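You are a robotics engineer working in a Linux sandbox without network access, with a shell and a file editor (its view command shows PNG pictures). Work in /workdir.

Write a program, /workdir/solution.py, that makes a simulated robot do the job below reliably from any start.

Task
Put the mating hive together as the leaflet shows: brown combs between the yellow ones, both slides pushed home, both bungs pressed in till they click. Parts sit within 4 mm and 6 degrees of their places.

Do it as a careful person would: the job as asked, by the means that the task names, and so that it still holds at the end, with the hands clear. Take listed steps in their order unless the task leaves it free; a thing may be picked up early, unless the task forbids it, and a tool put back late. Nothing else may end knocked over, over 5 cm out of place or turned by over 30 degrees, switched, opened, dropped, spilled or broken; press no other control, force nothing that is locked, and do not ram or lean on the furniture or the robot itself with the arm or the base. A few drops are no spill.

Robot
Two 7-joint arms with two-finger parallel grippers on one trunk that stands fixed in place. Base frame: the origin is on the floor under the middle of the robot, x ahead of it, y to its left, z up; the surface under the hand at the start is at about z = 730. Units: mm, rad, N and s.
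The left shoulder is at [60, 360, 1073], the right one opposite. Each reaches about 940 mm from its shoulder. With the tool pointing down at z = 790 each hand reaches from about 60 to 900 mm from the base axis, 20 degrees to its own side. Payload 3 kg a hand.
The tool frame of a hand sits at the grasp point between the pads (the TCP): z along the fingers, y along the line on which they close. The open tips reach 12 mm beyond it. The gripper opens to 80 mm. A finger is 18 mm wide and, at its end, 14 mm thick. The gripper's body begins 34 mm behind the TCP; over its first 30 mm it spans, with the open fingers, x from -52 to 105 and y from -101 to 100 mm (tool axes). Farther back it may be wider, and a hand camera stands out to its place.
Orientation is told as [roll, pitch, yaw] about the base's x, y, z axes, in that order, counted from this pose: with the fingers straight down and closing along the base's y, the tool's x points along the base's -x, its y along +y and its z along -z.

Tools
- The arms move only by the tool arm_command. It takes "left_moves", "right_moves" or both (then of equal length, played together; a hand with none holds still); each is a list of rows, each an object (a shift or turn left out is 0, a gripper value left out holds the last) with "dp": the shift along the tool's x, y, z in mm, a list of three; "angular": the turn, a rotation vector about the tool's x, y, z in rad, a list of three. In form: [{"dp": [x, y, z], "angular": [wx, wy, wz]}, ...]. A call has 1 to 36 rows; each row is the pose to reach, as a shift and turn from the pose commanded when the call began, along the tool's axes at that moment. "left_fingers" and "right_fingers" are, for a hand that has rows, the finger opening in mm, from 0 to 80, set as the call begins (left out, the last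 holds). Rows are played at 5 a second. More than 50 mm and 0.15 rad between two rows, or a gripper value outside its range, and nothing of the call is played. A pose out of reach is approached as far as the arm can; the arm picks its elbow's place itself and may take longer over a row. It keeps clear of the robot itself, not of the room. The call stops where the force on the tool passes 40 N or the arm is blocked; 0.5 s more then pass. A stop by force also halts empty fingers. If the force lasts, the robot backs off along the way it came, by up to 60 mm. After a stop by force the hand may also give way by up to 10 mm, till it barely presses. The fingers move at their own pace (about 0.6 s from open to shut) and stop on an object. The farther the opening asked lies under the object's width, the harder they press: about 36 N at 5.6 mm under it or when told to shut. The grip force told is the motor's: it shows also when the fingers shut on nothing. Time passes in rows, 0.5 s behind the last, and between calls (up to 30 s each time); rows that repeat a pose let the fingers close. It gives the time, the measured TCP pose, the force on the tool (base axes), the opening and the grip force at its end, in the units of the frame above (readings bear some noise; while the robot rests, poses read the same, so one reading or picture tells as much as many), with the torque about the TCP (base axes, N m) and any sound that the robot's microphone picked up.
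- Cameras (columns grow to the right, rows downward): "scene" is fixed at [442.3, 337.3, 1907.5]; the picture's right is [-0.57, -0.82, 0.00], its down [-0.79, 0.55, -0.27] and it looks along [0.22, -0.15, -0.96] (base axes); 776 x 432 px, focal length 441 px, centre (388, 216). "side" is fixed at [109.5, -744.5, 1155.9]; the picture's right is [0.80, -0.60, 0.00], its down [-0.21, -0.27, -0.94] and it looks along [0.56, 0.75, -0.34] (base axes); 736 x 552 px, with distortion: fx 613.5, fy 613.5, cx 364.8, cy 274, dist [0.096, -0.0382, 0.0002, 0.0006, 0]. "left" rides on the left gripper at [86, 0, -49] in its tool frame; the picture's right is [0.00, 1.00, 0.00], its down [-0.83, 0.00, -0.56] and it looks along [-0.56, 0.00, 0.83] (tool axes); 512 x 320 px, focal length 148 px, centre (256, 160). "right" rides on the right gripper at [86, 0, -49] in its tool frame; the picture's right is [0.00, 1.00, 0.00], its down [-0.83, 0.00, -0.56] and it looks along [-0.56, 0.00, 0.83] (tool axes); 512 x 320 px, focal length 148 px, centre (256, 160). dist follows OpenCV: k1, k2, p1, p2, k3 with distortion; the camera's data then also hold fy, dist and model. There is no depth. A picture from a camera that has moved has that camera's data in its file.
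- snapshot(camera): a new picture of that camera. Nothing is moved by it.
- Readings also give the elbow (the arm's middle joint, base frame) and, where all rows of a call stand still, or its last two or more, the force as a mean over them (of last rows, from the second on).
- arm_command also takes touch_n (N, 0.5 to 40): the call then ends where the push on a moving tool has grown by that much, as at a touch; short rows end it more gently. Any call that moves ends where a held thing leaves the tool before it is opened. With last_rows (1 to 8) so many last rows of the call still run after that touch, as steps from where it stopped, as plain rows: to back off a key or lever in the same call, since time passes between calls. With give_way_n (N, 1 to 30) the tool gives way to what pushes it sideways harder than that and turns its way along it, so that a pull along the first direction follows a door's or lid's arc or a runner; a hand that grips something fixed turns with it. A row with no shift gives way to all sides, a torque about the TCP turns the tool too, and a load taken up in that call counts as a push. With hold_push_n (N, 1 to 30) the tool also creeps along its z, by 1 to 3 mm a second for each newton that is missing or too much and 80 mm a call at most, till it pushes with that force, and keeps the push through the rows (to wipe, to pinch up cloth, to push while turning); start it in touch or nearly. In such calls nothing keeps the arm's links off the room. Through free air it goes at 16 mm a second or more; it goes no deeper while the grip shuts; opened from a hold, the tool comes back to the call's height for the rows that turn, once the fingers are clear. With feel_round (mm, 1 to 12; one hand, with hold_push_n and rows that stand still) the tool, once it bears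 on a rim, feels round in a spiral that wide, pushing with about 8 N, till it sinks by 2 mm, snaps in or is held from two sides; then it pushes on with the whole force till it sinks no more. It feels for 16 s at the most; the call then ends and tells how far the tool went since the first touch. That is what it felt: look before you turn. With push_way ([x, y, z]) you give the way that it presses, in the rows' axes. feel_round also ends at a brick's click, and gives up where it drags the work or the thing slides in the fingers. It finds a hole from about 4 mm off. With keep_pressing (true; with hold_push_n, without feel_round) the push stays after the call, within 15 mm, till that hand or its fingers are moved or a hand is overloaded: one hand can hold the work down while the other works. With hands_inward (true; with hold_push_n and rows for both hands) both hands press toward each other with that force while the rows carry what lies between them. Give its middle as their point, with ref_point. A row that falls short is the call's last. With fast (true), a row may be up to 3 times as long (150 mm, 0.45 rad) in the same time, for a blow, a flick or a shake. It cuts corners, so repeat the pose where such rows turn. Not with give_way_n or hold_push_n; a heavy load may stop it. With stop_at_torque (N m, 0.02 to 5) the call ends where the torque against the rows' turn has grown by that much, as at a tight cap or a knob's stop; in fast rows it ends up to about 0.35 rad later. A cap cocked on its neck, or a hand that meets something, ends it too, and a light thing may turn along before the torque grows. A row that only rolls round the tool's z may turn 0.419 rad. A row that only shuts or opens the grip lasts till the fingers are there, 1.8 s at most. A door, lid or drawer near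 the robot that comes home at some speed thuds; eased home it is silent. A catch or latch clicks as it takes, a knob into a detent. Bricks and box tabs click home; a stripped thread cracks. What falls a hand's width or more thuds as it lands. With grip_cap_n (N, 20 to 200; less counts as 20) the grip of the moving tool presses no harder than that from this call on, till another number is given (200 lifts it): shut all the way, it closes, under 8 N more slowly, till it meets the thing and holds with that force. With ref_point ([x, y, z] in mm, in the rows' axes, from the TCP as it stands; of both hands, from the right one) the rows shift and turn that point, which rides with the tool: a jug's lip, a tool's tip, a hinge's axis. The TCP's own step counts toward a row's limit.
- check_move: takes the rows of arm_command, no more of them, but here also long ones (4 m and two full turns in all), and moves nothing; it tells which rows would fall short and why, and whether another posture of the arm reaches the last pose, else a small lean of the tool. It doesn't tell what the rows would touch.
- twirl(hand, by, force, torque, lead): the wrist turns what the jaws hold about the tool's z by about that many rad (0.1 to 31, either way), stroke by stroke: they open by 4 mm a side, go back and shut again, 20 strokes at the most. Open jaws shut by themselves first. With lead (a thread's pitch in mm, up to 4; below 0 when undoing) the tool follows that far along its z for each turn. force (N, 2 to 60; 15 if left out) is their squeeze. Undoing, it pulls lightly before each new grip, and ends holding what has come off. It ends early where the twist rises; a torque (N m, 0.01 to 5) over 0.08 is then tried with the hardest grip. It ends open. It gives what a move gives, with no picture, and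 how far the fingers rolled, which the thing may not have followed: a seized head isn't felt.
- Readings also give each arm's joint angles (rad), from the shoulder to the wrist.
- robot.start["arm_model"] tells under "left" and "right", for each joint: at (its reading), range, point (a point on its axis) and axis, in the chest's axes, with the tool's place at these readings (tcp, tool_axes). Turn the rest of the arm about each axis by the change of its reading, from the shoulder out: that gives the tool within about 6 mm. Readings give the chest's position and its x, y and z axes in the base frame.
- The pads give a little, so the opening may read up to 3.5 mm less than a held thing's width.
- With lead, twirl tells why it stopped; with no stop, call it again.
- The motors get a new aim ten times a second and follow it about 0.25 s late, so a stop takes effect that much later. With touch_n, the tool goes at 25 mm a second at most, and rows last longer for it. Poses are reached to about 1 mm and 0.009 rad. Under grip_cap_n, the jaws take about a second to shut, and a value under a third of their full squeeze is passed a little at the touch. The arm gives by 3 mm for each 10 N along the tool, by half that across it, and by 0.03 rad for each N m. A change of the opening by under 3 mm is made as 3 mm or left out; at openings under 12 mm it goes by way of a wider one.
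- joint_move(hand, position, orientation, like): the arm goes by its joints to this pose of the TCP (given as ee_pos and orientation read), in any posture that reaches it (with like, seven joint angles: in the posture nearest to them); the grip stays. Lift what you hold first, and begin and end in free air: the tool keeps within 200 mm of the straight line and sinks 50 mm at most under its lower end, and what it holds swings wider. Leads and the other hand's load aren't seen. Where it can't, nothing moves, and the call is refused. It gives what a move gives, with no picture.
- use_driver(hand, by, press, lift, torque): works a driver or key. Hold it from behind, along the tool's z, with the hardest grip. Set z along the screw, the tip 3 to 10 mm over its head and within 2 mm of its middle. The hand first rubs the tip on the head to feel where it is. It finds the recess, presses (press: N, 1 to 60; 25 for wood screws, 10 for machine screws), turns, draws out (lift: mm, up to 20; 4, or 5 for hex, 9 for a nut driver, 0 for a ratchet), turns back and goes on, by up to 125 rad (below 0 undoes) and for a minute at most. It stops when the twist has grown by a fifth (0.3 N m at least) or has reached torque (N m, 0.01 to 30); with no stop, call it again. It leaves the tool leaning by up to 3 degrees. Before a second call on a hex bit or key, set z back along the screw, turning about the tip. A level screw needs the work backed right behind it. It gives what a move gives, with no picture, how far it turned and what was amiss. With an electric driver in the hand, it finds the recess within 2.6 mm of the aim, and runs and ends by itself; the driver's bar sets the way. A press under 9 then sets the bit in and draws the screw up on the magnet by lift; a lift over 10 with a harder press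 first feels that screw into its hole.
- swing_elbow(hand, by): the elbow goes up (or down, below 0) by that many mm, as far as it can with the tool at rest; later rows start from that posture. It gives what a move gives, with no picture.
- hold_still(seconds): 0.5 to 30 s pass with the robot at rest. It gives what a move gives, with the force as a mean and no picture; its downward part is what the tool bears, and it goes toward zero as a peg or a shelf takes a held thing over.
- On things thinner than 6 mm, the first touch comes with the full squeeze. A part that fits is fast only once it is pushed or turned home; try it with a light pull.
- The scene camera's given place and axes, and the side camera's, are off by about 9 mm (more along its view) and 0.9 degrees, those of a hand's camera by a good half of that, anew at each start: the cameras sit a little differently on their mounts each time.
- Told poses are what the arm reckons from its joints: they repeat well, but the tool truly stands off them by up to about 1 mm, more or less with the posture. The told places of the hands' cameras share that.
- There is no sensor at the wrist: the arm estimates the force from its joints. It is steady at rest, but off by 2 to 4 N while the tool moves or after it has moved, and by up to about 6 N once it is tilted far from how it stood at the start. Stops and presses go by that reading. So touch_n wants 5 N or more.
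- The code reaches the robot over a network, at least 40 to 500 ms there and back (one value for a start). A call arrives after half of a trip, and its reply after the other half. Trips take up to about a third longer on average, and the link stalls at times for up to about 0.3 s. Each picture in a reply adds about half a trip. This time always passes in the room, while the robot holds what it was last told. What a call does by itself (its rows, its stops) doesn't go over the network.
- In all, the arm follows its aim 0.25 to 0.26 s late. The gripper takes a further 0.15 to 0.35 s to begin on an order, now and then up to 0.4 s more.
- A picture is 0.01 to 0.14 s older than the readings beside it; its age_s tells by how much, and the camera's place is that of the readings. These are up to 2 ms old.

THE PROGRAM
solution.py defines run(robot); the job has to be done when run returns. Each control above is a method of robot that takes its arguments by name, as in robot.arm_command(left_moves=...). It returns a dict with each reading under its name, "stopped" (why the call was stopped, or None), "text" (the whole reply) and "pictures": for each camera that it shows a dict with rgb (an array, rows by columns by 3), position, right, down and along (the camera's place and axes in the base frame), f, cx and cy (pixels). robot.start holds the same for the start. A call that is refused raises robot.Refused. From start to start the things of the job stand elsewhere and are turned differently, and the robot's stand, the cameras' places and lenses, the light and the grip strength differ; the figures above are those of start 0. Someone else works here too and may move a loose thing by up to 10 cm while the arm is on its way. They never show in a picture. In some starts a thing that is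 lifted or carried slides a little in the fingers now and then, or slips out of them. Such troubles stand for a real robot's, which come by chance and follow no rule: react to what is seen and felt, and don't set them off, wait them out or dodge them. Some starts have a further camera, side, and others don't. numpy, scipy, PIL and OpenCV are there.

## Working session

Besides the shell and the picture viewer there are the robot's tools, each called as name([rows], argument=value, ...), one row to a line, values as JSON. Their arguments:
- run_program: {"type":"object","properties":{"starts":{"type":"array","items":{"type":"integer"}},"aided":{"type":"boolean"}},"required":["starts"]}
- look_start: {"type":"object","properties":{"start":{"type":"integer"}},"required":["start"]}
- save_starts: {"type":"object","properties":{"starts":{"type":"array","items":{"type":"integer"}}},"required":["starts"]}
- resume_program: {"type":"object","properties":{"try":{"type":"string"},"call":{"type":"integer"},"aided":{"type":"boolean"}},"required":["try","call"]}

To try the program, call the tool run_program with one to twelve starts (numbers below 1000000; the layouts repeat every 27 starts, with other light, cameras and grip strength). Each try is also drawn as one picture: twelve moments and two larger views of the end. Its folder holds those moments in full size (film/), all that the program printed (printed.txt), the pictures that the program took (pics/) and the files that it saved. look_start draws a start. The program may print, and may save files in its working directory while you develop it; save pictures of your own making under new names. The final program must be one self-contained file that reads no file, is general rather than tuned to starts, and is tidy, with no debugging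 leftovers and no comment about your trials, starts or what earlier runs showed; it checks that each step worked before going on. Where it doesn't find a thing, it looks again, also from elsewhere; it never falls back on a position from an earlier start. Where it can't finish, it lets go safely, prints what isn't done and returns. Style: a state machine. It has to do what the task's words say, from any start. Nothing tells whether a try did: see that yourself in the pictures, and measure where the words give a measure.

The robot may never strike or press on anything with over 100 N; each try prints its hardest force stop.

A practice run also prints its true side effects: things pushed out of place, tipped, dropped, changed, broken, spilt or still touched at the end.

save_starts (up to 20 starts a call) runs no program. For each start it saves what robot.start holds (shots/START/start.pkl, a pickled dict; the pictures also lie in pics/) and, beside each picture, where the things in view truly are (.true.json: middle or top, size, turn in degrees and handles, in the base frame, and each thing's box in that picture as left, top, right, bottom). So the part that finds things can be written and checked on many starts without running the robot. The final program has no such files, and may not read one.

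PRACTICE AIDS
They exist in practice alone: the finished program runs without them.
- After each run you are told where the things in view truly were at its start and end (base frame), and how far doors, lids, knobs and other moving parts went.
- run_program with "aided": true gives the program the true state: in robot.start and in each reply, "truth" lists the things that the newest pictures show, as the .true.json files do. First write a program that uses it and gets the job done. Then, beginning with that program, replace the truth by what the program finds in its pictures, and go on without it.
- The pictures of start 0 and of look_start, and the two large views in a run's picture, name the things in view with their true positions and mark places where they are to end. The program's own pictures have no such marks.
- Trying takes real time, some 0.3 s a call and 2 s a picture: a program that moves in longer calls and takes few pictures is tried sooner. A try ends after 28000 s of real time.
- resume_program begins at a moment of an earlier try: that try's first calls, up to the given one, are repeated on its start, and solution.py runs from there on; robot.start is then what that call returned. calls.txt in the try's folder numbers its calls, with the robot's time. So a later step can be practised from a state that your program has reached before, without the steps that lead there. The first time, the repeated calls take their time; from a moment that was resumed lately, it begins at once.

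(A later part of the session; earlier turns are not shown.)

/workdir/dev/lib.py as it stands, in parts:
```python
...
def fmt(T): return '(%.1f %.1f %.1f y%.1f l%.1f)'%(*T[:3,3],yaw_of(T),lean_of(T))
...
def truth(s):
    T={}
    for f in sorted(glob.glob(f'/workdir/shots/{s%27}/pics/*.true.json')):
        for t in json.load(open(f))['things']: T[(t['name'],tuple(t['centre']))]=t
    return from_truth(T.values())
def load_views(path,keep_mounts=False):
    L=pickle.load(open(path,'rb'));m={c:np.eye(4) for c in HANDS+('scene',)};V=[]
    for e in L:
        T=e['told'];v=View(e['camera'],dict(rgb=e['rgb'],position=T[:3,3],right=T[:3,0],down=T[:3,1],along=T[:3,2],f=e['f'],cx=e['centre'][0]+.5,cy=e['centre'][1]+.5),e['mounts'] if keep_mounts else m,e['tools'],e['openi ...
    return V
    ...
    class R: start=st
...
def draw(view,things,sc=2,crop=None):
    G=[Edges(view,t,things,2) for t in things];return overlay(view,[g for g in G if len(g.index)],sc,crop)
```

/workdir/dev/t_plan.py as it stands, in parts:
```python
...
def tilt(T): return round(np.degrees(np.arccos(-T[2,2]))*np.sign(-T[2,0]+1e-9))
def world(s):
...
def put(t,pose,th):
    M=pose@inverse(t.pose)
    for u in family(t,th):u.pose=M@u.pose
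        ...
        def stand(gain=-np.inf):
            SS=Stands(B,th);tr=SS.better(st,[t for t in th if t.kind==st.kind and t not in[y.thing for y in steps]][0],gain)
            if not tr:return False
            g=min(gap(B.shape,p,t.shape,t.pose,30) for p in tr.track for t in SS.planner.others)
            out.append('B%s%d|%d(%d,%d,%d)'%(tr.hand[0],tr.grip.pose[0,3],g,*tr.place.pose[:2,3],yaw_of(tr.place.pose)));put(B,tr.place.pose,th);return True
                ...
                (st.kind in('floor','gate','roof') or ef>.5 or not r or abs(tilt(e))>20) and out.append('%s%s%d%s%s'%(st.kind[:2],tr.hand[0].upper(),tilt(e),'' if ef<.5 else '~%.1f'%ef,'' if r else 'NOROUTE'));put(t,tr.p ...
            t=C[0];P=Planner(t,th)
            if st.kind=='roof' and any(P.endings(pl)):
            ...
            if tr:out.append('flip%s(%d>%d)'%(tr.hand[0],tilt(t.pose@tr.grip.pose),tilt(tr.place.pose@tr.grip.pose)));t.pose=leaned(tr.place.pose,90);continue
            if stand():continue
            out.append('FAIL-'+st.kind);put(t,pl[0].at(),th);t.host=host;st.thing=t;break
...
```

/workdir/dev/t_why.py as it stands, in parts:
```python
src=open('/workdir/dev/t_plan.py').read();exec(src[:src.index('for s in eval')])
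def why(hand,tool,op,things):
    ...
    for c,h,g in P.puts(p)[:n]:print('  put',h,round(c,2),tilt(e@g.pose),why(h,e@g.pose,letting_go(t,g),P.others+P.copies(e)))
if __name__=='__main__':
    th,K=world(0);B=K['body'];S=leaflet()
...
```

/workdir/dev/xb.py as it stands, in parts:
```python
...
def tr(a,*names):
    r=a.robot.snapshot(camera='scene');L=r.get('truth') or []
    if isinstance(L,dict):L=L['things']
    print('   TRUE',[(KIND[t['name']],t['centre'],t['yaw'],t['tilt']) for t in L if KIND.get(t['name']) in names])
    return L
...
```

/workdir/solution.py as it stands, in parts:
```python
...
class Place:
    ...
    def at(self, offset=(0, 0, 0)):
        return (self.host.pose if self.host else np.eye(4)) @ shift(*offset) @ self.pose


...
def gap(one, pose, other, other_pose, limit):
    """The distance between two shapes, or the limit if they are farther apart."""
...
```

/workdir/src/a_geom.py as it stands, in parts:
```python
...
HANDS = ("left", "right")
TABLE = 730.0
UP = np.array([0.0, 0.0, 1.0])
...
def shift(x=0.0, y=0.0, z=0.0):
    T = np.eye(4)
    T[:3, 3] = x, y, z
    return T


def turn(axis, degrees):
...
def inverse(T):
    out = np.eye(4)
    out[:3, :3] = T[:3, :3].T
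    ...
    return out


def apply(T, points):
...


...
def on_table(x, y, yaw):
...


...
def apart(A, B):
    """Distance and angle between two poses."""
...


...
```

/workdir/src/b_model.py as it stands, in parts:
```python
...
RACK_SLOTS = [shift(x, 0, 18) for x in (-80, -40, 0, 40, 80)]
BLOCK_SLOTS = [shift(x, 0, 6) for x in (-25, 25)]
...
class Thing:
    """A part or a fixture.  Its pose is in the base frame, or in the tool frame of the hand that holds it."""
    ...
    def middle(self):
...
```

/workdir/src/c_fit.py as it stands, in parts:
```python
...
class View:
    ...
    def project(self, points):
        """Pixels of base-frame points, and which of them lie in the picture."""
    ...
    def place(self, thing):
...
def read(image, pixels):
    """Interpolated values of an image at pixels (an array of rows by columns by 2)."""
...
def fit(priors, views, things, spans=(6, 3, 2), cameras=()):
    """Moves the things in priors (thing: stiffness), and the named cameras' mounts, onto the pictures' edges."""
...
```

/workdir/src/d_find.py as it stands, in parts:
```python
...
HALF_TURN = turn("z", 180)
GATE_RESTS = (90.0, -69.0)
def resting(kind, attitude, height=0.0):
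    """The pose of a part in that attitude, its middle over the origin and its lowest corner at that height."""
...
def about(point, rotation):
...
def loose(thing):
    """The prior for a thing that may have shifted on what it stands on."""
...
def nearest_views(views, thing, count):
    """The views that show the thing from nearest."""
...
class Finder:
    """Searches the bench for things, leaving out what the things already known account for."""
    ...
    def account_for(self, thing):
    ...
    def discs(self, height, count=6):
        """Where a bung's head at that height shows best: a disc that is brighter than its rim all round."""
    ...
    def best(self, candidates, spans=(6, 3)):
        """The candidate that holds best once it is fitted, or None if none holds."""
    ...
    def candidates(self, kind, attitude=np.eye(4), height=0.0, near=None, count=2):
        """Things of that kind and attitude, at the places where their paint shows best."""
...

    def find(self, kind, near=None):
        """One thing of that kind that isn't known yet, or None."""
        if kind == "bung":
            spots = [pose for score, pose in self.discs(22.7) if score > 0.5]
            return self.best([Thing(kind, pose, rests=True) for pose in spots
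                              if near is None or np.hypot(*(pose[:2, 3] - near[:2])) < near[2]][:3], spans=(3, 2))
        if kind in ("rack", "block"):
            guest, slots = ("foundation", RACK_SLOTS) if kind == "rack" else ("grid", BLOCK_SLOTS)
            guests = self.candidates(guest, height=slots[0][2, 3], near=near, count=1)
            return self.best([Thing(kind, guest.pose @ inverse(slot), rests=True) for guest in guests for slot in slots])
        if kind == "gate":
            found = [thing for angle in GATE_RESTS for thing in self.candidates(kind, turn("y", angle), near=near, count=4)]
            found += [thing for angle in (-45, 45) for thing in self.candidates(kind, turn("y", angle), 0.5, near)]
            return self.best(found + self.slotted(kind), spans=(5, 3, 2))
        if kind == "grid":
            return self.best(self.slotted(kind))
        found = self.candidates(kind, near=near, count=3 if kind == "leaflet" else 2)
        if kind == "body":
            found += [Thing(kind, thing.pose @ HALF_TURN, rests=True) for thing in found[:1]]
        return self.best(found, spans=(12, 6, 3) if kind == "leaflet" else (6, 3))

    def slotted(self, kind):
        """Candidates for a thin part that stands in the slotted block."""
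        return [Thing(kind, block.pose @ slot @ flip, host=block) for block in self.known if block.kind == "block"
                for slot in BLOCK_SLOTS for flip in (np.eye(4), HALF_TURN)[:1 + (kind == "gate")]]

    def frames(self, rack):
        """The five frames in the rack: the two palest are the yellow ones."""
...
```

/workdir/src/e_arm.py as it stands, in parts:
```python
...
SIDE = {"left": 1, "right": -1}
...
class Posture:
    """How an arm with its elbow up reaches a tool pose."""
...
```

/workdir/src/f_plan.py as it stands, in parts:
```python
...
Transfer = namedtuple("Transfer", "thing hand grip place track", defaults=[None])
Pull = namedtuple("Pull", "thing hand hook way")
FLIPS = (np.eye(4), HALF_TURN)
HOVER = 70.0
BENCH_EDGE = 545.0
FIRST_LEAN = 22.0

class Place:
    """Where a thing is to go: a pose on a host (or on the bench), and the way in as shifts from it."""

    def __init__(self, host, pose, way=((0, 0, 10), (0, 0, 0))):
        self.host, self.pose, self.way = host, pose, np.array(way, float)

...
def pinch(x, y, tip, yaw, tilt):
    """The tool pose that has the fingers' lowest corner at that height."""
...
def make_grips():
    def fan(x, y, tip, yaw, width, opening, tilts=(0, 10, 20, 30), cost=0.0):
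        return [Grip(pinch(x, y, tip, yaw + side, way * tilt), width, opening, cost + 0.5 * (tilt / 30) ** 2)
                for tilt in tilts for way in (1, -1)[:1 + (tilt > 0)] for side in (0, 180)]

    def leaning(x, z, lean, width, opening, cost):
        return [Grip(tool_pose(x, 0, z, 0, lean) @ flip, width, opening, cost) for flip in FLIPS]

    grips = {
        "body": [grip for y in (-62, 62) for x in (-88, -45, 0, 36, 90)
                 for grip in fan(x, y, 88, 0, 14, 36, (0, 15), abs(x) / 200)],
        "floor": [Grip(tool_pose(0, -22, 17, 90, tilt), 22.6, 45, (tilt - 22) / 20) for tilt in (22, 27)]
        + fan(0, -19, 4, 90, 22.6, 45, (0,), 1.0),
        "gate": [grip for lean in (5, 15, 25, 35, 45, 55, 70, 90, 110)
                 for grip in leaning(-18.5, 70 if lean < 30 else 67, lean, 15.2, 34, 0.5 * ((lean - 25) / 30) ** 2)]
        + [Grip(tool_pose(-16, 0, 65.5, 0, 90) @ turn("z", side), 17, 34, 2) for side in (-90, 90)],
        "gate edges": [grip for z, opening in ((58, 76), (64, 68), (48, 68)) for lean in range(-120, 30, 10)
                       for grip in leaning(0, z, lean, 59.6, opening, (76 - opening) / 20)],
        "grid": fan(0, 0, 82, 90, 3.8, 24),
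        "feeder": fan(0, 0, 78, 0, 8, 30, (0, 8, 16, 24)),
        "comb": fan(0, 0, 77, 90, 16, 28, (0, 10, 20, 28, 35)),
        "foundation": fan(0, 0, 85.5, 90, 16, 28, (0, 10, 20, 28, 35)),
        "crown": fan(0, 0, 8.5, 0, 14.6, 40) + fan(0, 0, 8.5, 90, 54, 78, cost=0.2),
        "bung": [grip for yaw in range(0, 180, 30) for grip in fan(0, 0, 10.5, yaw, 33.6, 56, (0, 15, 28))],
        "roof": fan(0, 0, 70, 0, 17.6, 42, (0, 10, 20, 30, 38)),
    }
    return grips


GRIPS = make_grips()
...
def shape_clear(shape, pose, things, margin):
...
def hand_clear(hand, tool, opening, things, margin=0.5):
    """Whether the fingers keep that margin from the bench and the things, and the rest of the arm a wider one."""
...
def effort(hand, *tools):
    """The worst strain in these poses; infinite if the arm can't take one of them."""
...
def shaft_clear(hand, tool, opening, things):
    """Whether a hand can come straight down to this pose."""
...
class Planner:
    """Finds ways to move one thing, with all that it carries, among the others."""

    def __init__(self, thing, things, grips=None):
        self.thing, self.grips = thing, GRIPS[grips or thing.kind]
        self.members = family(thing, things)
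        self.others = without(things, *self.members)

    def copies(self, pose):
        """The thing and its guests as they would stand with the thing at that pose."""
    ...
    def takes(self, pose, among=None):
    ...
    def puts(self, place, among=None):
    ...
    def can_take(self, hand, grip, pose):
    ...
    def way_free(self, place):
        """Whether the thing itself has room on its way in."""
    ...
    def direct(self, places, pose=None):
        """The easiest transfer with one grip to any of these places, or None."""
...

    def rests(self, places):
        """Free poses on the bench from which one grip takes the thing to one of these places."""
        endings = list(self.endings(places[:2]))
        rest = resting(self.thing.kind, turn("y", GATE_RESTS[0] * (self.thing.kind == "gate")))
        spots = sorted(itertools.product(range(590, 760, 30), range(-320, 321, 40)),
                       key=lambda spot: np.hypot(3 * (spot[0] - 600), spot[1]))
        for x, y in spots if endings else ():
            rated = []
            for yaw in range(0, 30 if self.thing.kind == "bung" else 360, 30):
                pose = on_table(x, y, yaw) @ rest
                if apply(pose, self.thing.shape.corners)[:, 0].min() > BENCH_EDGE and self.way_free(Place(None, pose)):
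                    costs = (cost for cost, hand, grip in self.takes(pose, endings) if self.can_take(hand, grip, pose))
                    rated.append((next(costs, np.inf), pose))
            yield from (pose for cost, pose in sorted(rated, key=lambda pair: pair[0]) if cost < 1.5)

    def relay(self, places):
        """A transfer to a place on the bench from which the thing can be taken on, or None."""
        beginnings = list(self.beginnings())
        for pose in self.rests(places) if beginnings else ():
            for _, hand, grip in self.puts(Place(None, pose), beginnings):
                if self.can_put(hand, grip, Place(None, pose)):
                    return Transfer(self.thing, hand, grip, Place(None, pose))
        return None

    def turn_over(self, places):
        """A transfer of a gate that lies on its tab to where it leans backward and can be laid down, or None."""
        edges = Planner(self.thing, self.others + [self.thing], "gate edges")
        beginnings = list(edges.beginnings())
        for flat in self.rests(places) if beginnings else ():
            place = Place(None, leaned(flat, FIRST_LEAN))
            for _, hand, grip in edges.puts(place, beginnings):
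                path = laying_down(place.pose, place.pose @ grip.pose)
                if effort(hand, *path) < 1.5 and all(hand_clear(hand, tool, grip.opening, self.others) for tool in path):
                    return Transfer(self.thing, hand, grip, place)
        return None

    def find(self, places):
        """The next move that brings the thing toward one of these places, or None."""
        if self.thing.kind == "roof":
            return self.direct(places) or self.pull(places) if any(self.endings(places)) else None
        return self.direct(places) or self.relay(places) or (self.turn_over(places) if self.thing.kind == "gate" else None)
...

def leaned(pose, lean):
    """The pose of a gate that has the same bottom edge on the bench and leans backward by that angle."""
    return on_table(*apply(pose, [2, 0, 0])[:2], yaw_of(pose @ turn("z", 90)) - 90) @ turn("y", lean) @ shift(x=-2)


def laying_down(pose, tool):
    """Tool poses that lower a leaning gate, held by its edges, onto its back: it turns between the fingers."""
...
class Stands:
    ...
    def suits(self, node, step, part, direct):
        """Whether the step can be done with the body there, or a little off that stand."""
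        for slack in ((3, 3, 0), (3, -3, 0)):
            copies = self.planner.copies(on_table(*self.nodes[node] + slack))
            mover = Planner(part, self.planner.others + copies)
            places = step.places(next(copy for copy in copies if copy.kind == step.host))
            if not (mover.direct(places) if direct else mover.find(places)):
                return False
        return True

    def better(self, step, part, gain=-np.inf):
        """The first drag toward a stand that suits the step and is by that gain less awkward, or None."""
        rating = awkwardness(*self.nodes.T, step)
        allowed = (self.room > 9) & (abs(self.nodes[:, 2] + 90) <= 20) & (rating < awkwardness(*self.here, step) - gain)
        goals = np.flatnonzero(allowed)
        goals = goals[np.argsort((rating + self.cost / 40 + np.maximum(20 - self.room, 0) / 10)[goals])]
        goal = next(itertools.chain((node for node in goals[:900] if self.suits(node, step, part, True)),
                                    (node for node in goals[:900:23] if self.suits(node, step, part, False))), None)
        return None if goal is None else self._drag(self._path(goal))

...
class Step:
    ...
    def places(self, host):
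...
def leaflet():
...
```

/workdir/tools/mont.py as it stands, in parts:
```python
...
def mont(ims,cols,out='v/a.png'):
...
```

```bash
cd /workdir && python - <<'E'
p='/workdir/src/f_plan.py';s=open(p).read()
a=s.index("    def rests(self, places):");b=s.index("def leaned(pose, lean):")
s=s[:a]+'''    def rests(self, places):
        """Free poses on the bench from which one grip takes the thing to one of these places."""
        rest = resting(self.thing.kind, turn("y", self.rest_angle))
        endings = {(hand, id(grip)): (cost, hand, grip) for cost, hand, grip in self.endings(places[:4])
                   if (rest @ grip.pose)[2, 2] < -0.6}
        spots = sorted(itertools.product(range(590, 760, 30), range(-320, 321, 40)),
                       key=lambda spot: np.hypot(3 * (spot[0] - 600), spot[1]))
        for x, y in spots[:60] if endings else ():
            rated = []
            for yaw in range(0, 30 if self.thing.kind == "bung" else 360, 30):
                pose = on_table(x, y, yaw) @ rest
                if apply(pose, self.thing.shape.corners)[:, 0].min() > BENCH_EDGE and self.way_free(Place(None, pose)):
                    options = self.takes(pose, endings.values())[:4]
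                    rated.append((next((cost for cost, hand, grip in options if self.can_take(hand, grip, pose)), 9), pose))
            yield from (pose for cost, pose in sorted(rated, key=lambda pair: pair[0]) if cost < 1.8)

    def relay(self, places):
        """A transfer to a place on the bench from which the thing can be taken on, or None."""
        rest = turn("y", self.rest_angle)
        beginnings = [option for option in self.beginnings() if (rest @ option[2].pose)[2, 2] < -0.6]
        for pose in itertools.islice(self.rests(places), 40 if beginnings else 0):
            for _, hand, grip in self.puts(Place(None, pose), beginnings)[:6]:
                if self.can_put(hand, grip, Place(None, pose)):
                    return Transfer(self.thing, hand, grip, Place(None, pose))
        return None

    def find(self, places):
        """The next move that brings the thing toward one of these places, or None."""
        last_resort = {"gate": self.turn_over, "roof": self.pull}.get(self.thing.kind, lambda _: None)
        return self.direct(places) or self.relay(places) or last_resort(places)

    def turn_over(self, places):
        """A move toward laying the gate on its back, when its tab can't be gripped as it is."""
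        edges = EdgePlanner(self.thing, self.others + [self.thing])
        flats = itertools.islice(self.rests(places), 12 * any(edges.beginnings()))
        leans = [Place(None, leaned(flat, FIRST_LEAN), leaning=True) for flat in flats]
        return edges.direct(leans) or edges.relay(leans) if leans else None

    def pull(self, places):
        """How to press on the ridge of a roof that is out of reach and slide it nearer, or None."""
        pose = self.thing.pose
        x, y, z = apply(pose, [0, 0, self.thing.shape.high[2]])
        hand = "left" if y > 0 else "right"
        heading = np.degrees(np.arctan2(y - 360 * SIDE[hand], x - 60))
        presses = [pinch(x, y, z, heading, tilt) for tilt in (10, 20, 30, 40, 46)]
        presses = [press for press in presses if effort(hand, press, shift(z=HOVER) @ press) < 1]
        for length, angle in itertools.product(range(40, 170, 25), (0, 25, -25, 50, -50) if presses else ()):
            way = apply(turn("z", heading + angle), [-length, 0, 0])
            stages = [shift(*way * share) for share in (0.4, 0.7, 1)]
            if (all(shape_clear(self.thing.shape, stage @ pose, self.others, 12) for stage in stages)
                    and all(hand_clear(hand, stage @ presses[0], 0, self.others, 5) for stage in [np.eye(4)] + stages)
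                    and all(self.direct(places, stage @ pose) for stage in stages[1:])):
                return Pull(self.thing, hand, presses[0], way)
        return None


class EdgePlanner(Planner):
    """Plans for a gate that is held by its edges."""

    def __init__(self, thing, things):
        super().__init__(thing, things)
        self.grips, self.rest_angle = GRIPS["gate edges"], GATE_RESTS[1]

    def can_put(self, hand, grip, place):
        path = laying_down(place.pose, place.pose @ grip.pose) if place.leaning else []
        return (effort(hand, *path) < 1.5 and super().can_put(hand, grip, place)
                and all(hand_clear(hand, tool, grip.opening, self.others) for tool in path[::2]))


'''+s[b:]
s=s.replace('''    def __init__(self, thing, things, grips=None):
        self.thing, self.grips = thing, GRIPS[grips or thing.kind]
''','''    def __init__(self, thing, things):
        self.thing, self.grips = thing, GRIPS[thing.kind]
        self.rest_angle = GATE_RESTS[0] if thing.kind == "gate" else 0
''')
s=s.replace('''way=((0, 0, 10), (0, 0, 0))):
        self.host, self.pose, self.way = host, pose, np.array(way, float)''','''way=((0, 0, 10), (0, 0, 0)), leaning=False):
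        self.host, self.pose, self.way, self.leaning = host, pose, np.array(way, float), leaning''')
s=s.replace("FIRST_LEAN = 22.0","FIRST_LEAN = 12.0").replace('"thing hand hook way"','"thing hand press way"')
s=s.replace("for slack in ((3, 3, 0), (3, -3, 0)):","for slack in ((3, 0, 0), (-3, 3, 0), (-3, -3, 0)):")
s=s.replace("allowed = (self.room > 9) &","allowed = (self.room > 9) & (self.cost > 0) &")
s=s.replace("for z, opening in ((58, 76), (64, 68), (48, 68)) for lean in range(-120, 30, 10)","for z, opening in ((58, 76), (64, 68)) for lean in range(-120, 30, 12)")
open(p,'w').write(s)
p='/workdir/dev/t_plan.py';s=open(p).read()
a=s.index("            t=C[0];P=Planner(t,th)");b=s.index("            if stand()")
s=s[:a]+'''            t=C[0];tr=Planner(t,th).find(pl)
            if isinstance(tr,Pull):t.pose=shift(*tr.way)@t.pose;out.append('pull%d(%d,%d)'%(tilt(tr.press),*tr.way[:2]));continue
            if tr and tr.place.leaning:out.append('flip%s(%d>%d)'%(tr.hand[0],tilt(t.pose@tr.grip.pose),tilt(tr.place.pose@tr.grip.pose)));t.pose=leaned(tr.place.pose,90);t.host=None;continue
            if tr:out.append('relay%s(%d,%d)'%(tr.hand[0],*tr.place.pose[:2,3]));t.pose=tr.place.pose;t.host=None;continue
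'''+s[b:]
open(p,'w').write(s)
E
dev/tp
```

```text
0 flR22~1.0 gaL15 Bl-45|24(760,10,-80) roR-20 3s/2
1 Br90|13(810,20,-95) flR22~0.7 gaL25 Bl0|25(770,20,-80) roR-30~0.5 4s/2
2 Bl90|16(870,-10,180) Br90|18(830,-10,-95) relayl(601,0) flR22~1.1 Br36|30(820,0,-90) gaL5 Br36|27(730,-10,-90) pull30(-65,0) roR10 32s/27
3 Bl90|16(891,44,180) Bl90|15(899,18,-140) Br90|15(830,-10,-90) flL22~0.9 relayr(609,33) flipl(-45>36) gaL45 Br36|30(730,-10,-90) pull20(-39,0) roR10 10s/3
4 flR22~0.7 gaL5~1.2 Bl0|21(730,30,-95) roR10~0.7 3s/2
5 Br-88|16(850,-90,-65) Br0|17(820,-80,-90) flL22 gaL35~0.7 Br0|16(750,-90,-100) crL-10~0.6 roR-30 5s/2
6 flR22~0.9 gaL25~0.9 Br36|15(730,20,-90) roR10~0.7 3s/2
7 Bl90|18(890,30,180) Bl36|17(810,20,-100) flR22 Bl0|10(810,30,-90) gaL15 Bl0|16(770,10,-75) pull30(-78,-43) roR-30~0.7 7s/2
8 relayl(601,0) flR22~1.1 Br36|30(820,-20,-90) gaL35 Br0|15(740,-30,-95) roR-30 5s/2
9 flL22 Br0|18(830,-70,-80) gaL55~1.6 Br0|20(730,-70,-90) pull20(-89,8) roR0 6s/3
10 Bl90|19(860,26,-120) Br90|21(820,30,-100) flR22~0.6 Bl-45|18(820,-10,-85) gaL15 Br0|20(780,10,-75) feR8~1.0 roR-30~1.2 8s/3
11 Bl-45|21(840,30,-105) flR22~0.5 Br90|30(840,-10,-90) gaL45~0.9 Bl-45|21(730,20,-90) roR-30~1.3 8s/2
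12 flL22~0.6 FAIL-gate Br0|13(710,-50,-85) roR-20 11s/8
13 flR22 Bl-45|20(820,10,-85) gaL15 Bl-45|13(730,70,-90) buR28 pull20(-78,-44) roR10 5s/2
14 flR22 Bl0|15(820,60,-90) relayl(609,33) flipl(-45>36) gaL45 Bl0|13(730,10,-90) FAIL-roof 25s/16
16 flR22~1.3 gaL15 Bl0|22(740,0,-95) pull20(-39,0) roR-30 3s/2
18 flR22~1.1 relayl(608,32) gaL35 Bl0|30(730,-10,-90) FAIL-roof 10s/7/workdir/dev/t_plan.py:2: RuntimeWarning: invalid value encountered in arccos
  def tilt(T): return round(np.degrees(np.arccos(-T[2,2]))*np.sign(-T[2,0]+1e-9))
Traceback (most recent call last):
  File "/workdir/dev/t_plan.py", line 39, in <module>
    if tr and tr.place.leaning:out.append('flip%s(%d>%d)'%(tr.hand[0],tilt(t.pose@tr.grip.pose),tilt(tr.place.pose@tr.grip.pose)));t.pose=leaned(tr.place.pose,90);t.host=None;continue
                                                                                                ~~~~^^^^^^^^^^^^^^^^^^^^^^^^^^^^
  File "/workdir/dev/t_plan.py", line 2, in tilt
    def tilt(T): return round(np.degrees(np.arccos(-T[2,2]))*np.sign(-T[2,0]+1e-9))
                        ~~~~~^^^^^^^^^^^^^^^^^^^^^^^^^^^^^^^^^^^^^^^^^^^^^^^^^^^^^^
ValueError: cannot convert float NaN to integer
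/workdir/dev/t_plan.py:2: RuntimeWarning: invalid value encountered in arccos
  def tilt(T): return round(np.degrees(np.arccos(-T[2,2]))*np.sign(-T[2,0]+1e-9))
Traceback (most recent call last):
  File "/workdir/dev/t_plan.py", line 39, in <module>
    if tr and tr.place.leaning:out.append('flip%s(%d>%d)'%(tr.hand[0],tilt(t.pose@tr.grip.pose),tilt(tr.place.pose@tr.grip.pose)));t.pose=leaned(tr.place.pose,90);t.host=None;continue
                                                                                                ~~~~^^^^^^^^^^^^^^^^^^^^^^^^^^^^
  File "/workdir/dev/t_plan.py", line 2, in tilt
    def tilt(T): return round(np.degrees(np.arccos(-T[2,2]))*np.sign(-T[2,0]+1e-9))
                        ~~~~~^^^^^^^^^^^^^^^^^^^^^^^^^^^^^^^^^^^^^^^^^^^^^^^^^^^^^^
ValueError: cannot convert float NaN to integer
```

```bash
cd /workdir && sed -i 's/np.arccos(-T\[2,2\])/np.arccos(min(-T[2,2],1))/' dev/t_plan.py && cat > /tmp/q.py <<'E'
src=open('/workdir/dev/t_why.py').read();exec(src[:src.index("if __name__")])
S=leaflet()
def gd(g): 
    z=g.pose[:3,2];return '%d%s'%(round(np.degrees(np.arctan2(z[0],-z[2]))),'o' if g.pose[1,1]>0 else 'i')
def po(h,T):
    p=Posture(h,T);return '%s st%d be%d ro%d tw%d %.1f'%(h[0],p.stretch,p.bend,p.roll,p.twist,p.strain)
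for s in(14,18):
    th,K=world(s);B=K['body'];B.pose=on_table(730,0,-90);th=[t for t in th if t.kind in('body','roof','block','rack','leaflet')];R=K['roof'];P=Planner(R,th);pl=S[-1].places(B)
    print(s,'end',[(gd(g),round(c,1)) for c,h,g in P.endings(pl)],'beg',[(gd(g),round(c,1)) for c,h,g in P.beginnings()])
    for g in GRIPS['roof'][-8:]:print(gd(g),po('right',R.pose@g.pose),po('right',shift(z=70)@R.pose@g.pose),why('right',R.pose@g.pose,42,th)) if Posture('right',R.pose@g.pose).stretch<800 else 0
    print([round(gap(R.shape,shift(-d)@R.pose,t.shape,t.pose,40)) for d in(0,40,65) for t in(B,K['block'])])
th,K=world(12);B=K['body']
put(K['floor'],S[0].places(B)[0].at(),th);K['floor'].host=B
for st in((828,-85,-93),(830,-70,-90),(860,-70,-90)):
    put(B,on_table(*st),th);G=K['gate'];E=EdgePlanner(G,th);print(st,[(h[0],gd(g)) for c,h,g in Planner(G,th).endings(S[1].places(B))],[(h[0],gd(g)) for c,h,g in E.beginnings()])
    print([(h[0],gd(g),g.opening,why(h,G.pose@g.pose,g.opening,th)) for c,h,g in E.takes(G.pose) if g.opening<70 and g.pose[1,1]>0 and h=='right'][:5])
E
python /tmp/q.py
```

```text
14 end [('0o', 0.0), ('0i', 0.0), ('10o', 0.1), ('-10i', 0.1), ('-10o', 0.5), ('10i', 0.5), ('30i', 0.7), ('-30o', 0.7), ('20i', 0.8), ('-20o', 0.8), ('0i', 0.0), ('0o', 0.0), ('-10i', 0.1), ('10o', 0.1), ('10i', 0.5), ('-10o', 0.5), ('-30o', 0.7), ('30i', 0.7), ('-20o', 0.8), ('20i', 0.8)] beg []
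30o r st741 be46 ro22 tw46 4.2 r st734 be51 ro21 tw44 3.3 ['wrist-roof -9.1']
30i r st741 be46 ro22 tw-133 4.2 r st734 be51 ro21 tw-135 3.3 []
38o r st730 be39 ro32 tw54 2.8 r st720 be44 ro29 tw50 1.8 ['wrist-roof -7.7']
38i r st730 be39 ro32 tw-125 2.8 r st720 be44 ro29 tw-129 1.8 ['wrist-roof -0.1']
[21, 40, -6, 18, -18, 7]
18 end [('0o', 0.0), ('0i', 0.0), ('10o', 0.1), ('-10i', 0.1), ('-10o', 0.5), ('10i', 0.5), ('30i', 0.7), ('-30o', 0.7), ('20i', 0.8), ('-20o', 0.8), ('0i', 0.0), ('0o', 0.0), ('-10i', 0.1), ('10o', 0.1), ('10i', 0.5), ('-10o', 0.5), ('-30o', 0.7), ('30i', 0.7), ('-20o', 0.8), ('20i', 0.8)] beg []
30o r st719 be40 ro17 tw-33 1.7 r st711 be39 ro17 tw-33 1.1 ['wrist-roof -9.1']
30i r st719 be40 ro17 tw-213 3.8 r st711 be39 ro17 tw-213 3.2 []
38o r st708 be25 ro32 tw-46 1.1 r st698 be27 ro30 tw-44 0.5 ['wrist-roof -7.7']
38i r st708 be25 ro32 tw133 4.2 r st698 be27 ro30 tw-224 3.8 ['wrist-roof -0.1']
[40, 40, 40, 40, 40, 32]
(828, -85, -93) [] []
[('r', '-60o', 68, ['f1-block -6.7', 'palm-body -11.0']), ('r', '-48o', 68, ['f1-block -5.5', 'palm-body -4.0', 'palm-grid -5.2', 'wrist-roof -1.8']), ('r', '-36o', 68, ['f1-block -5.9', 'palm-body 3.4', 'palm-grid -9.1', 'wrist-grid 2.7', 'wrist-roof -6.1']), ('r', '-24o', 68, ['f1-block -6.2', 'palm-grid -15.6', 'palm-roof -5.6', 'wrist-table -12.1', 'wrist-grid -10.8', 'wrist-roof 2.9']), ('r', '-96o', 68, ['f1-block -7.1', 'palm-body -22.3'])]
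(830, -70, -90) [('l', '35o'), ('l', '35i'), ('l', '25o'), ('l', '45o'), ('l', '45i'), ('l', '25i'), ('l', '55o'), ('l', '55i')] []
[('r', '-60o', 68, ['f1-block -6.7', 'palm-body -3.5']), ('r', '-48o', 68, ['f1-block -5.5', 'palm-grid -5.2', 'wrist-roof -1.8']), ('r', '-36o', 68, ['f1-block -5.9', 'palm-grid -9.1', 'wrist-grid 2.7', 'wrist-roof -6.1']), ('r', '-24o', 68, ['f1-block -6.2', 'palm-grid -15.6', 'palm-roof -5.6', 'wrist-table -12.1', 'wrist-grid -10.8', 'wrist-roof 2.9']), ('r', '-96o', 68, ['f1-block -7.1', 'palm-body -14.2'])]
(860, -70, -90) [] []
[('r', '-60o', 68, ['f1-block -6.7']), ('r', '-48o', 68, ['f1-block -5.5', 'palm-grid -5.2', 'wrist-roof -1.8']), ('r', '-36o', 68, ['f1-block -5.9', 'palm-grid -9.1', 'wrist-grid 2.7', 'wrist-roof -6.1']), ('r', '-24o', 68, ['f1-block -6.2', 'palm-grid -15.6', 'palm-roof -5.6', 'wrist-table -12.1', 'wrist-grid -10.8', 'wrist-roof 2.9']), ('r', '-96o', 68, ['f1-block -7.1'])]
```

```bash
cd /workdir && python - <<'E'
p='/workdir/src/f_plan.py';s=open(p).read()
a=s.index("    def pull(self, places):");b=s.index("class EdgePlanner")
s=s[:a]+'''    def pull(self, places):
        """How to press on the ridge of a roof that is out of reach and slide it nearer, or None."""
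        pose, pulls = self.thing.pose, []
        hand = "left" if pose[1, 3] > 0 else "right"
        shoulder = np.array([60, 360 * SIDE[hand], TABLE])
        for along in (0, -70, 70, -120, 120) if any(self.endings(places)) else ():
            point = apply(pose, [along, 0, self.thing.shape.high[2]])
            heading = np.degrees(np.arctan2(*(point - shoulder)[1::-1]))
            presses = (pinch(*point + 4 * UP, heading, tilt) for tilt in (0, 10, 20, 30, 38, 45))
            press = next((press for press in presses if effort(hand, press, shift(z=HOVER) @ press) < 1
                          and shaft_clear(hand, press, 0, self.others + [self.thing])), None)
            for angle in () if press is None else (0, 30, -30, 60, -60):
                step, moved = apply(turn("z", heading + angle), [-20, 0, 0]), pose
                for count in range(1, 9):
                    moved = towed(moved, along, step)
                    if not (shape_clear(self.thing.shape, moved, self.others, 12)
                            and hand_clear(hand, shift(*count * step) @ press, 0, self.others + self.copies(moved))):
                        break
                    pulls.append((count + abs(along) / 60, moved, Pull(self.thing, hand, press, count * step)))
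        for _, moved, pull in sorted(pulls, key=lambda option: option[0]):
            if self.direct(places, moved) and self.direct(places, shift(x=15) @ moved):
                return pull
        return min(pulls, key=lambda option: np.linalg.norm(option[1][:3, 3] - shoulder), default=[None])[-1]


def towed(pose, along, step, gyration=140.0):
    """Where a thing slides to when a point on its x axis is moved by that step."""
    forward, sideways, _ = pose[:3, :3].T @ step
    share = sideways / (along ** 2 + gyration ** 2)
    return pose @ shift(forward, share * gyration ** 2) @ turn("z", np.degrees(share * along))


'''+s[b:]
s=s.replace('''[grip for z, opening in ((58, 76), (64, 68)) for lean in range(-120, 30, 12)
                       for grip in leaning(0, z, lean, 59.6, opening, (76 - opening) / 20)]''','''[grip for x, z, opening in ((0, 58, 76), (0, 64, 68), (5, 28, 70)) for lean in range(-120, 30, 12)
                       for grip in leaning(x, z, lean, 59.6, opening, (76 - opening) / 20)]''')
s=s.replace("42, (0, 10, 20, 30, 38))","42, (0, 10, 20, 30))")
open(p,'w').write(s)
p='/workdir/dev/t_plan.py';s=open(p).read()
s=s.replace("t.pose=shift(*tr.way)@t.pose;out.append('pull%d(%d,%d)'%(tilt(tr.press),*tr.way[:2]))","al=apply(inverse(t.pose),tr.press[:3,3])[0];[setattr(t,'pose',towed(t.pose,al,tr.way/8)) for _ in range(8)];out.append('pull%d@%d(%d,%d)'%(tilt(tr.press),al,*tr.way[:2]))")
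open(p,'w').write(s)
E
dev/tp '[2,3,7,9,12,13,14,15,16,17,18,19,20,21,22,23,24,25,26]'
```

```text
2 Bl90|16(870,-10,180) Br90|18(830,-10,-95) relayl(601,0) flR22~1.1 Br36|30(820,0,-90) gaL5 Br36|27(730,-10,-90) pull30@0(-60,0) roR10 33s/27
3 Bl90|16(891,44,180) Bl90|15(899,18,-140) Br90|15(830,-10,-90) flL22~0.9 relayr(609,33) flipl(-45>36) gaL45 Br36|30(730,-10,-90) pull20@0(-19,0) roR-30 10s/3
7 Bl90|18(890,30,180) Bl36|17(810,20,-100) flR22 Bl0|10(810,30,-90) gaL15 Bl0|16(770,10,-75) pull30@0(-66,-45) roR-30~0.7 7s/2
9 flL22 Br0|18(830,-70,-80) gaL55~1.6 Br0|20(730,-70,-90) pull20@0(-79,7) roR0 7s/3
12 flL22~0.6 Br0|24(850,-80,-80) relayr(609,33) flipl(-45>36) gaL45 Br0|14(710,-50,-85) roR-20 19s/15
13 flR22 Bl-45|20(820,10,-85) gaL15 Bl-45|13(730,70,-90) buR28 pull20@0(-66,-45) roR10 5s/2
14 flR22 Bl0|15(820,60,-90) relayl(609,33) flipl(-45>36) gaL45 Bl0|13(730,10,-90) pull20@-70(-33,-94) roR-30 24s/20
15 flL22~0.9 Br36|24(850,-50,-85) flipr(-15>0) gaL55~1.1 Br36|15(750,-60,-85) roR0 17s/14
16 flR22~1.3 gaL15 Bl0|22(740,0,-95) pull20@0(-39,0) roR-30 4s/2
17 Bl90|21(890,10,175) Bl90|20(889,10,-135) Br90|18(820,0,-90) flL22~1.3 Bl-45|16(850,-30,-80) relayr(551,0) flipl(33>-48) gaL35 Bl-45|19(750,-30,-95) pull10@-70(-39,-2) roR-30 23s/15
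18 flR22~1.1 relayl(608,32) gaL35 Bl0|30(730,-10,-90) pull38@0(-79,0) roR10 4s/2
19 flL22~1.0 Br36|19(820,0,-85) gaL25 Br36|18(730,10,-90) pull10@-70(-39,-4) roR-30 5s/2
20 flL22~2.0 flipr(-15>0) gaL55~1.1 Bl-45|30(730,-10,-90) pull30@-70(-79,6) roR-30~0.6 4s/2
21 flR22~0.8 Bl-88|30(830,10,-85) gaL-70~0.7 Bl-45|21(730,-30,-90) pull30@0(-29,-52) roR-30 6s/2
22 flR22~1.3 relayr(609,33) flipl(-45>36) gaL55 Bl-45|23(730,-10,-90) pull20@0(-19,0) roR-30~0.5 6s/2
23 flR22~0.7 Bl0|16(830,40,-90) relayl(571,-32) gaL35 Bl0|15(730,70,-90) buR28 pull38@-69(-99,0) roR-30 16s/12
24 flR22~0.8 Bl-45|30(830,-10,-85) gaL25 Br36|18(730,-20,-90) roR-30~0.7 5s/2
25 flR22~1.1 gaL25 Bl-45|20(730,-10,-90) pull30@0(-79,2) roR10 4s/2
26 Br90|18(850,-20,-90) flL22~0.7 Br90|23(840,-20,-80) gaL15 Bl-45|16(780,-30,-105) buR-28 pull20@70(-104,-58) roR10 8s/2
```

```bash
cd /workdir
python - <<'E'
p='/workdir/src/d_find.py';s=open(p).read()
a=s.index("    def find(self, kind, near=None):");b=s.index("    def slotted(self, kind):")
s=s[:a]+'''    def find(self, kind, near=None):
        """One thing of that kind that isn't known yet, or None."""
        if kind == "bung":
            spots = [pose for score, pose in self.discs(22.7) if score > 0.5]
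            return self.best([Thing(kind, pose, rests=True) for pose in spots
                              if near is None or np.hypot(*(pose[:2, 3] - near[:2])) < near[2]][:3], spans=(3, 2))
        if kind in ("rack", "block"):
            guest, slots = ("foundation", RACK_SLOTS) if kind == "rack" else ("grid", BLOCK_SLOTS)
            guests = self.candidates(guest, height=slots[0][2, 3], near=near, count=2)
            return self.best([Thing(kind, guest.pose @ inverse(slot), rests=True) for guest in guests for slot in slots],
                             spans=(8, 5, 3))
        if kind == "gate":
            found = [thing for angle in GATE_RESTS for thing in self.candidates(kind, turn("y", angle), near=near)]
            found += [thing for angle in (-45, 45) for thing in self.candidates(kind, turn("y", angle), 0.5, near, 1)]
            found = [Thing(kind, about(thing.middle, turn("z", angle)) @ thing.pose, thing.rests)
                     for thing in found for angle in (0, 90, 180, 270)]
            return self.best(found + self.slotted(kind), spans=(5, 3, 2))
        if kind == "grid":
            return self.best(self.slotted(kind))
        found = self.candidates(kind, near=near, count=3 if kind in ("leaflet", "feeder") else 2)
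        if kind == "body":
            found += [Thing(kind, thing.pose @ HALF_TURN, rests=True) for thing in found]
        return self.best(found, spans=(12, 6, 3) if kind == "leaflet" else (6, 4, 2))

'''+s[b:]
s+='''

def identify(views):
    """All the things that these views of the whole bench show; they also calibrate the hand cameras."""
    large = ("roof", "body", "floor", "crown")
    for kinds in (large, large + ("rack", "block", "grid", "gate", "leaflet", "feeder", "bung", "bung")):
        finder = Finder(views)
        for kind in kinds:
            thing = finder.find(kind)
            if thing:
                for found in (finder.frames(thing) if kind == "rack" else []) + [thing]:
                    finder.account_for(found)
        standing = [thing for thing in finder.known if thing.kind in large + ("feeder", "rack", "block")]
        fit({thing: loose(thing) for thing in standing}, views, finder.known, (6, 4, 2) if kinds is large else (3, 2), HANDS)
    return finder.known
'''
open(p,'w').write(s)
E
cat > dev/t_find.py <<'E'
exec(open('/workdir/dev/lib.py').read())
def err(t,TR):
    return min((round(float(np.linalg.norm(t.middle-u.middle)),1),round(float(min(apart(t.pose,u.pose@f)[1] for f in([np.eye(4)] if t.kind in('body','floor','gate') else [np.eye(4),HALF_TURN]))))*(t.kind!='bung')) for u in TR if u.kind==t.kind) if any(u.kind==t.kind for u in TR) else (0,0)
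for d in sys.argv[1:]:
    s=int(d.split('start')[1]);V=load_views(d+'/views.pkl')[:10];TR=truth(s);t0=time.time();K=identify(V)
    print(s,len(K),' '.join('%s%s%.2f/%.2f'%(t.kind[:4],'!%s'%(err(t,TR),) if err(t,TR)[0]>2.5 or err(t,TR)[1]>2 else ':',t.match,t.paint) for t in K if 0<t.match<.5 or err(t,TR)[0]>2.5 or err(t,TR)[1]>2),round(time.time()-t0),flush=True)
E
export OMP_NUM_THREADS=1 OPENBLAS_NUM_THREADS=1; python dev/t_find.py runs/006* runs/014_start{28,29,34} > /tmp/a & python dev/t_find.py runs/014_start{36,37,38,41,47,50,53} > /tmp/b; wait; cat /tmp/a /tmp/b
```

```text
17 17  21
3 17 gate!(18.6, 180)0.61/0.89 21
5 17  20
28 17 gate!(0.4, 3)0.77/0.64 21
29 17 gate!(0.2, 3)0.74/0.47 21
34 17 gate!(0.9, 3)0.76/0.63 20
36 17 leaf:0.35/0.75 20
37 17 gate!(0.4, 3)0.78/0.61 20
38 17 gate!(2.7, 4)0.75/0.80 20
41 17  20
47 17  19
50 17 gate!(1.7, 139)0.64/0.84 19
53 17 gate!(2.3, 3)0.72/0.57 19
```

```bash
cd /workdir && cat > /tmp/q.py <<'E'
exec(open('/workdir/dev/lib.py').read())
ims=[]
for d in('runs/006_start3','runs/014_start50'):
    s=int(d.split('start')[1]);V=load_views(d+'/views.pkl')[:10];K=identify(V);g=[t for t in K if t.kind=='gate'][0];u=[t for t in truth(s) if t.kind=='gate'][0]
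    print(fmt(g.pose),g.middle.round(),g.pose[:3,:3].round(2).tolist(),fmt(u.pose),u.middle.round())
    for v in nearest_views(V,g,3):
        c=v.project(g.middle)[0].astype(int);im=draw(v,[g],5);ims.append(im[max(c[1]-26,0)*5:(c[1]+26)*5,max(c[0]-26,0)*5:(c[0]+26)*5])
mont(ims,3)
E
python /tmp/q.py
```

```text
(626.6 -174.6 729.0 y-96.5 l43.6) [ 624. -192.  763.] [[-0.08, 0.99, -0.08], [-0.72, -0.12, -0.68], [-0.69, 0.0, 0.72]] (627.0 -173.5 730.7 y83.0 l42.0) [ 623. -206.  751.]
(633.6 -90.5 732.0 y110.1 l90.0) [598. -80. 743.] [[-0.0, -0.3, -0.96], [0.0, -0.96, 0.3], [-1.0, -0.0, 0.0]] (565.2 -96.0 732.2 y24.0 l90.0) [599. -81. 743.]
```

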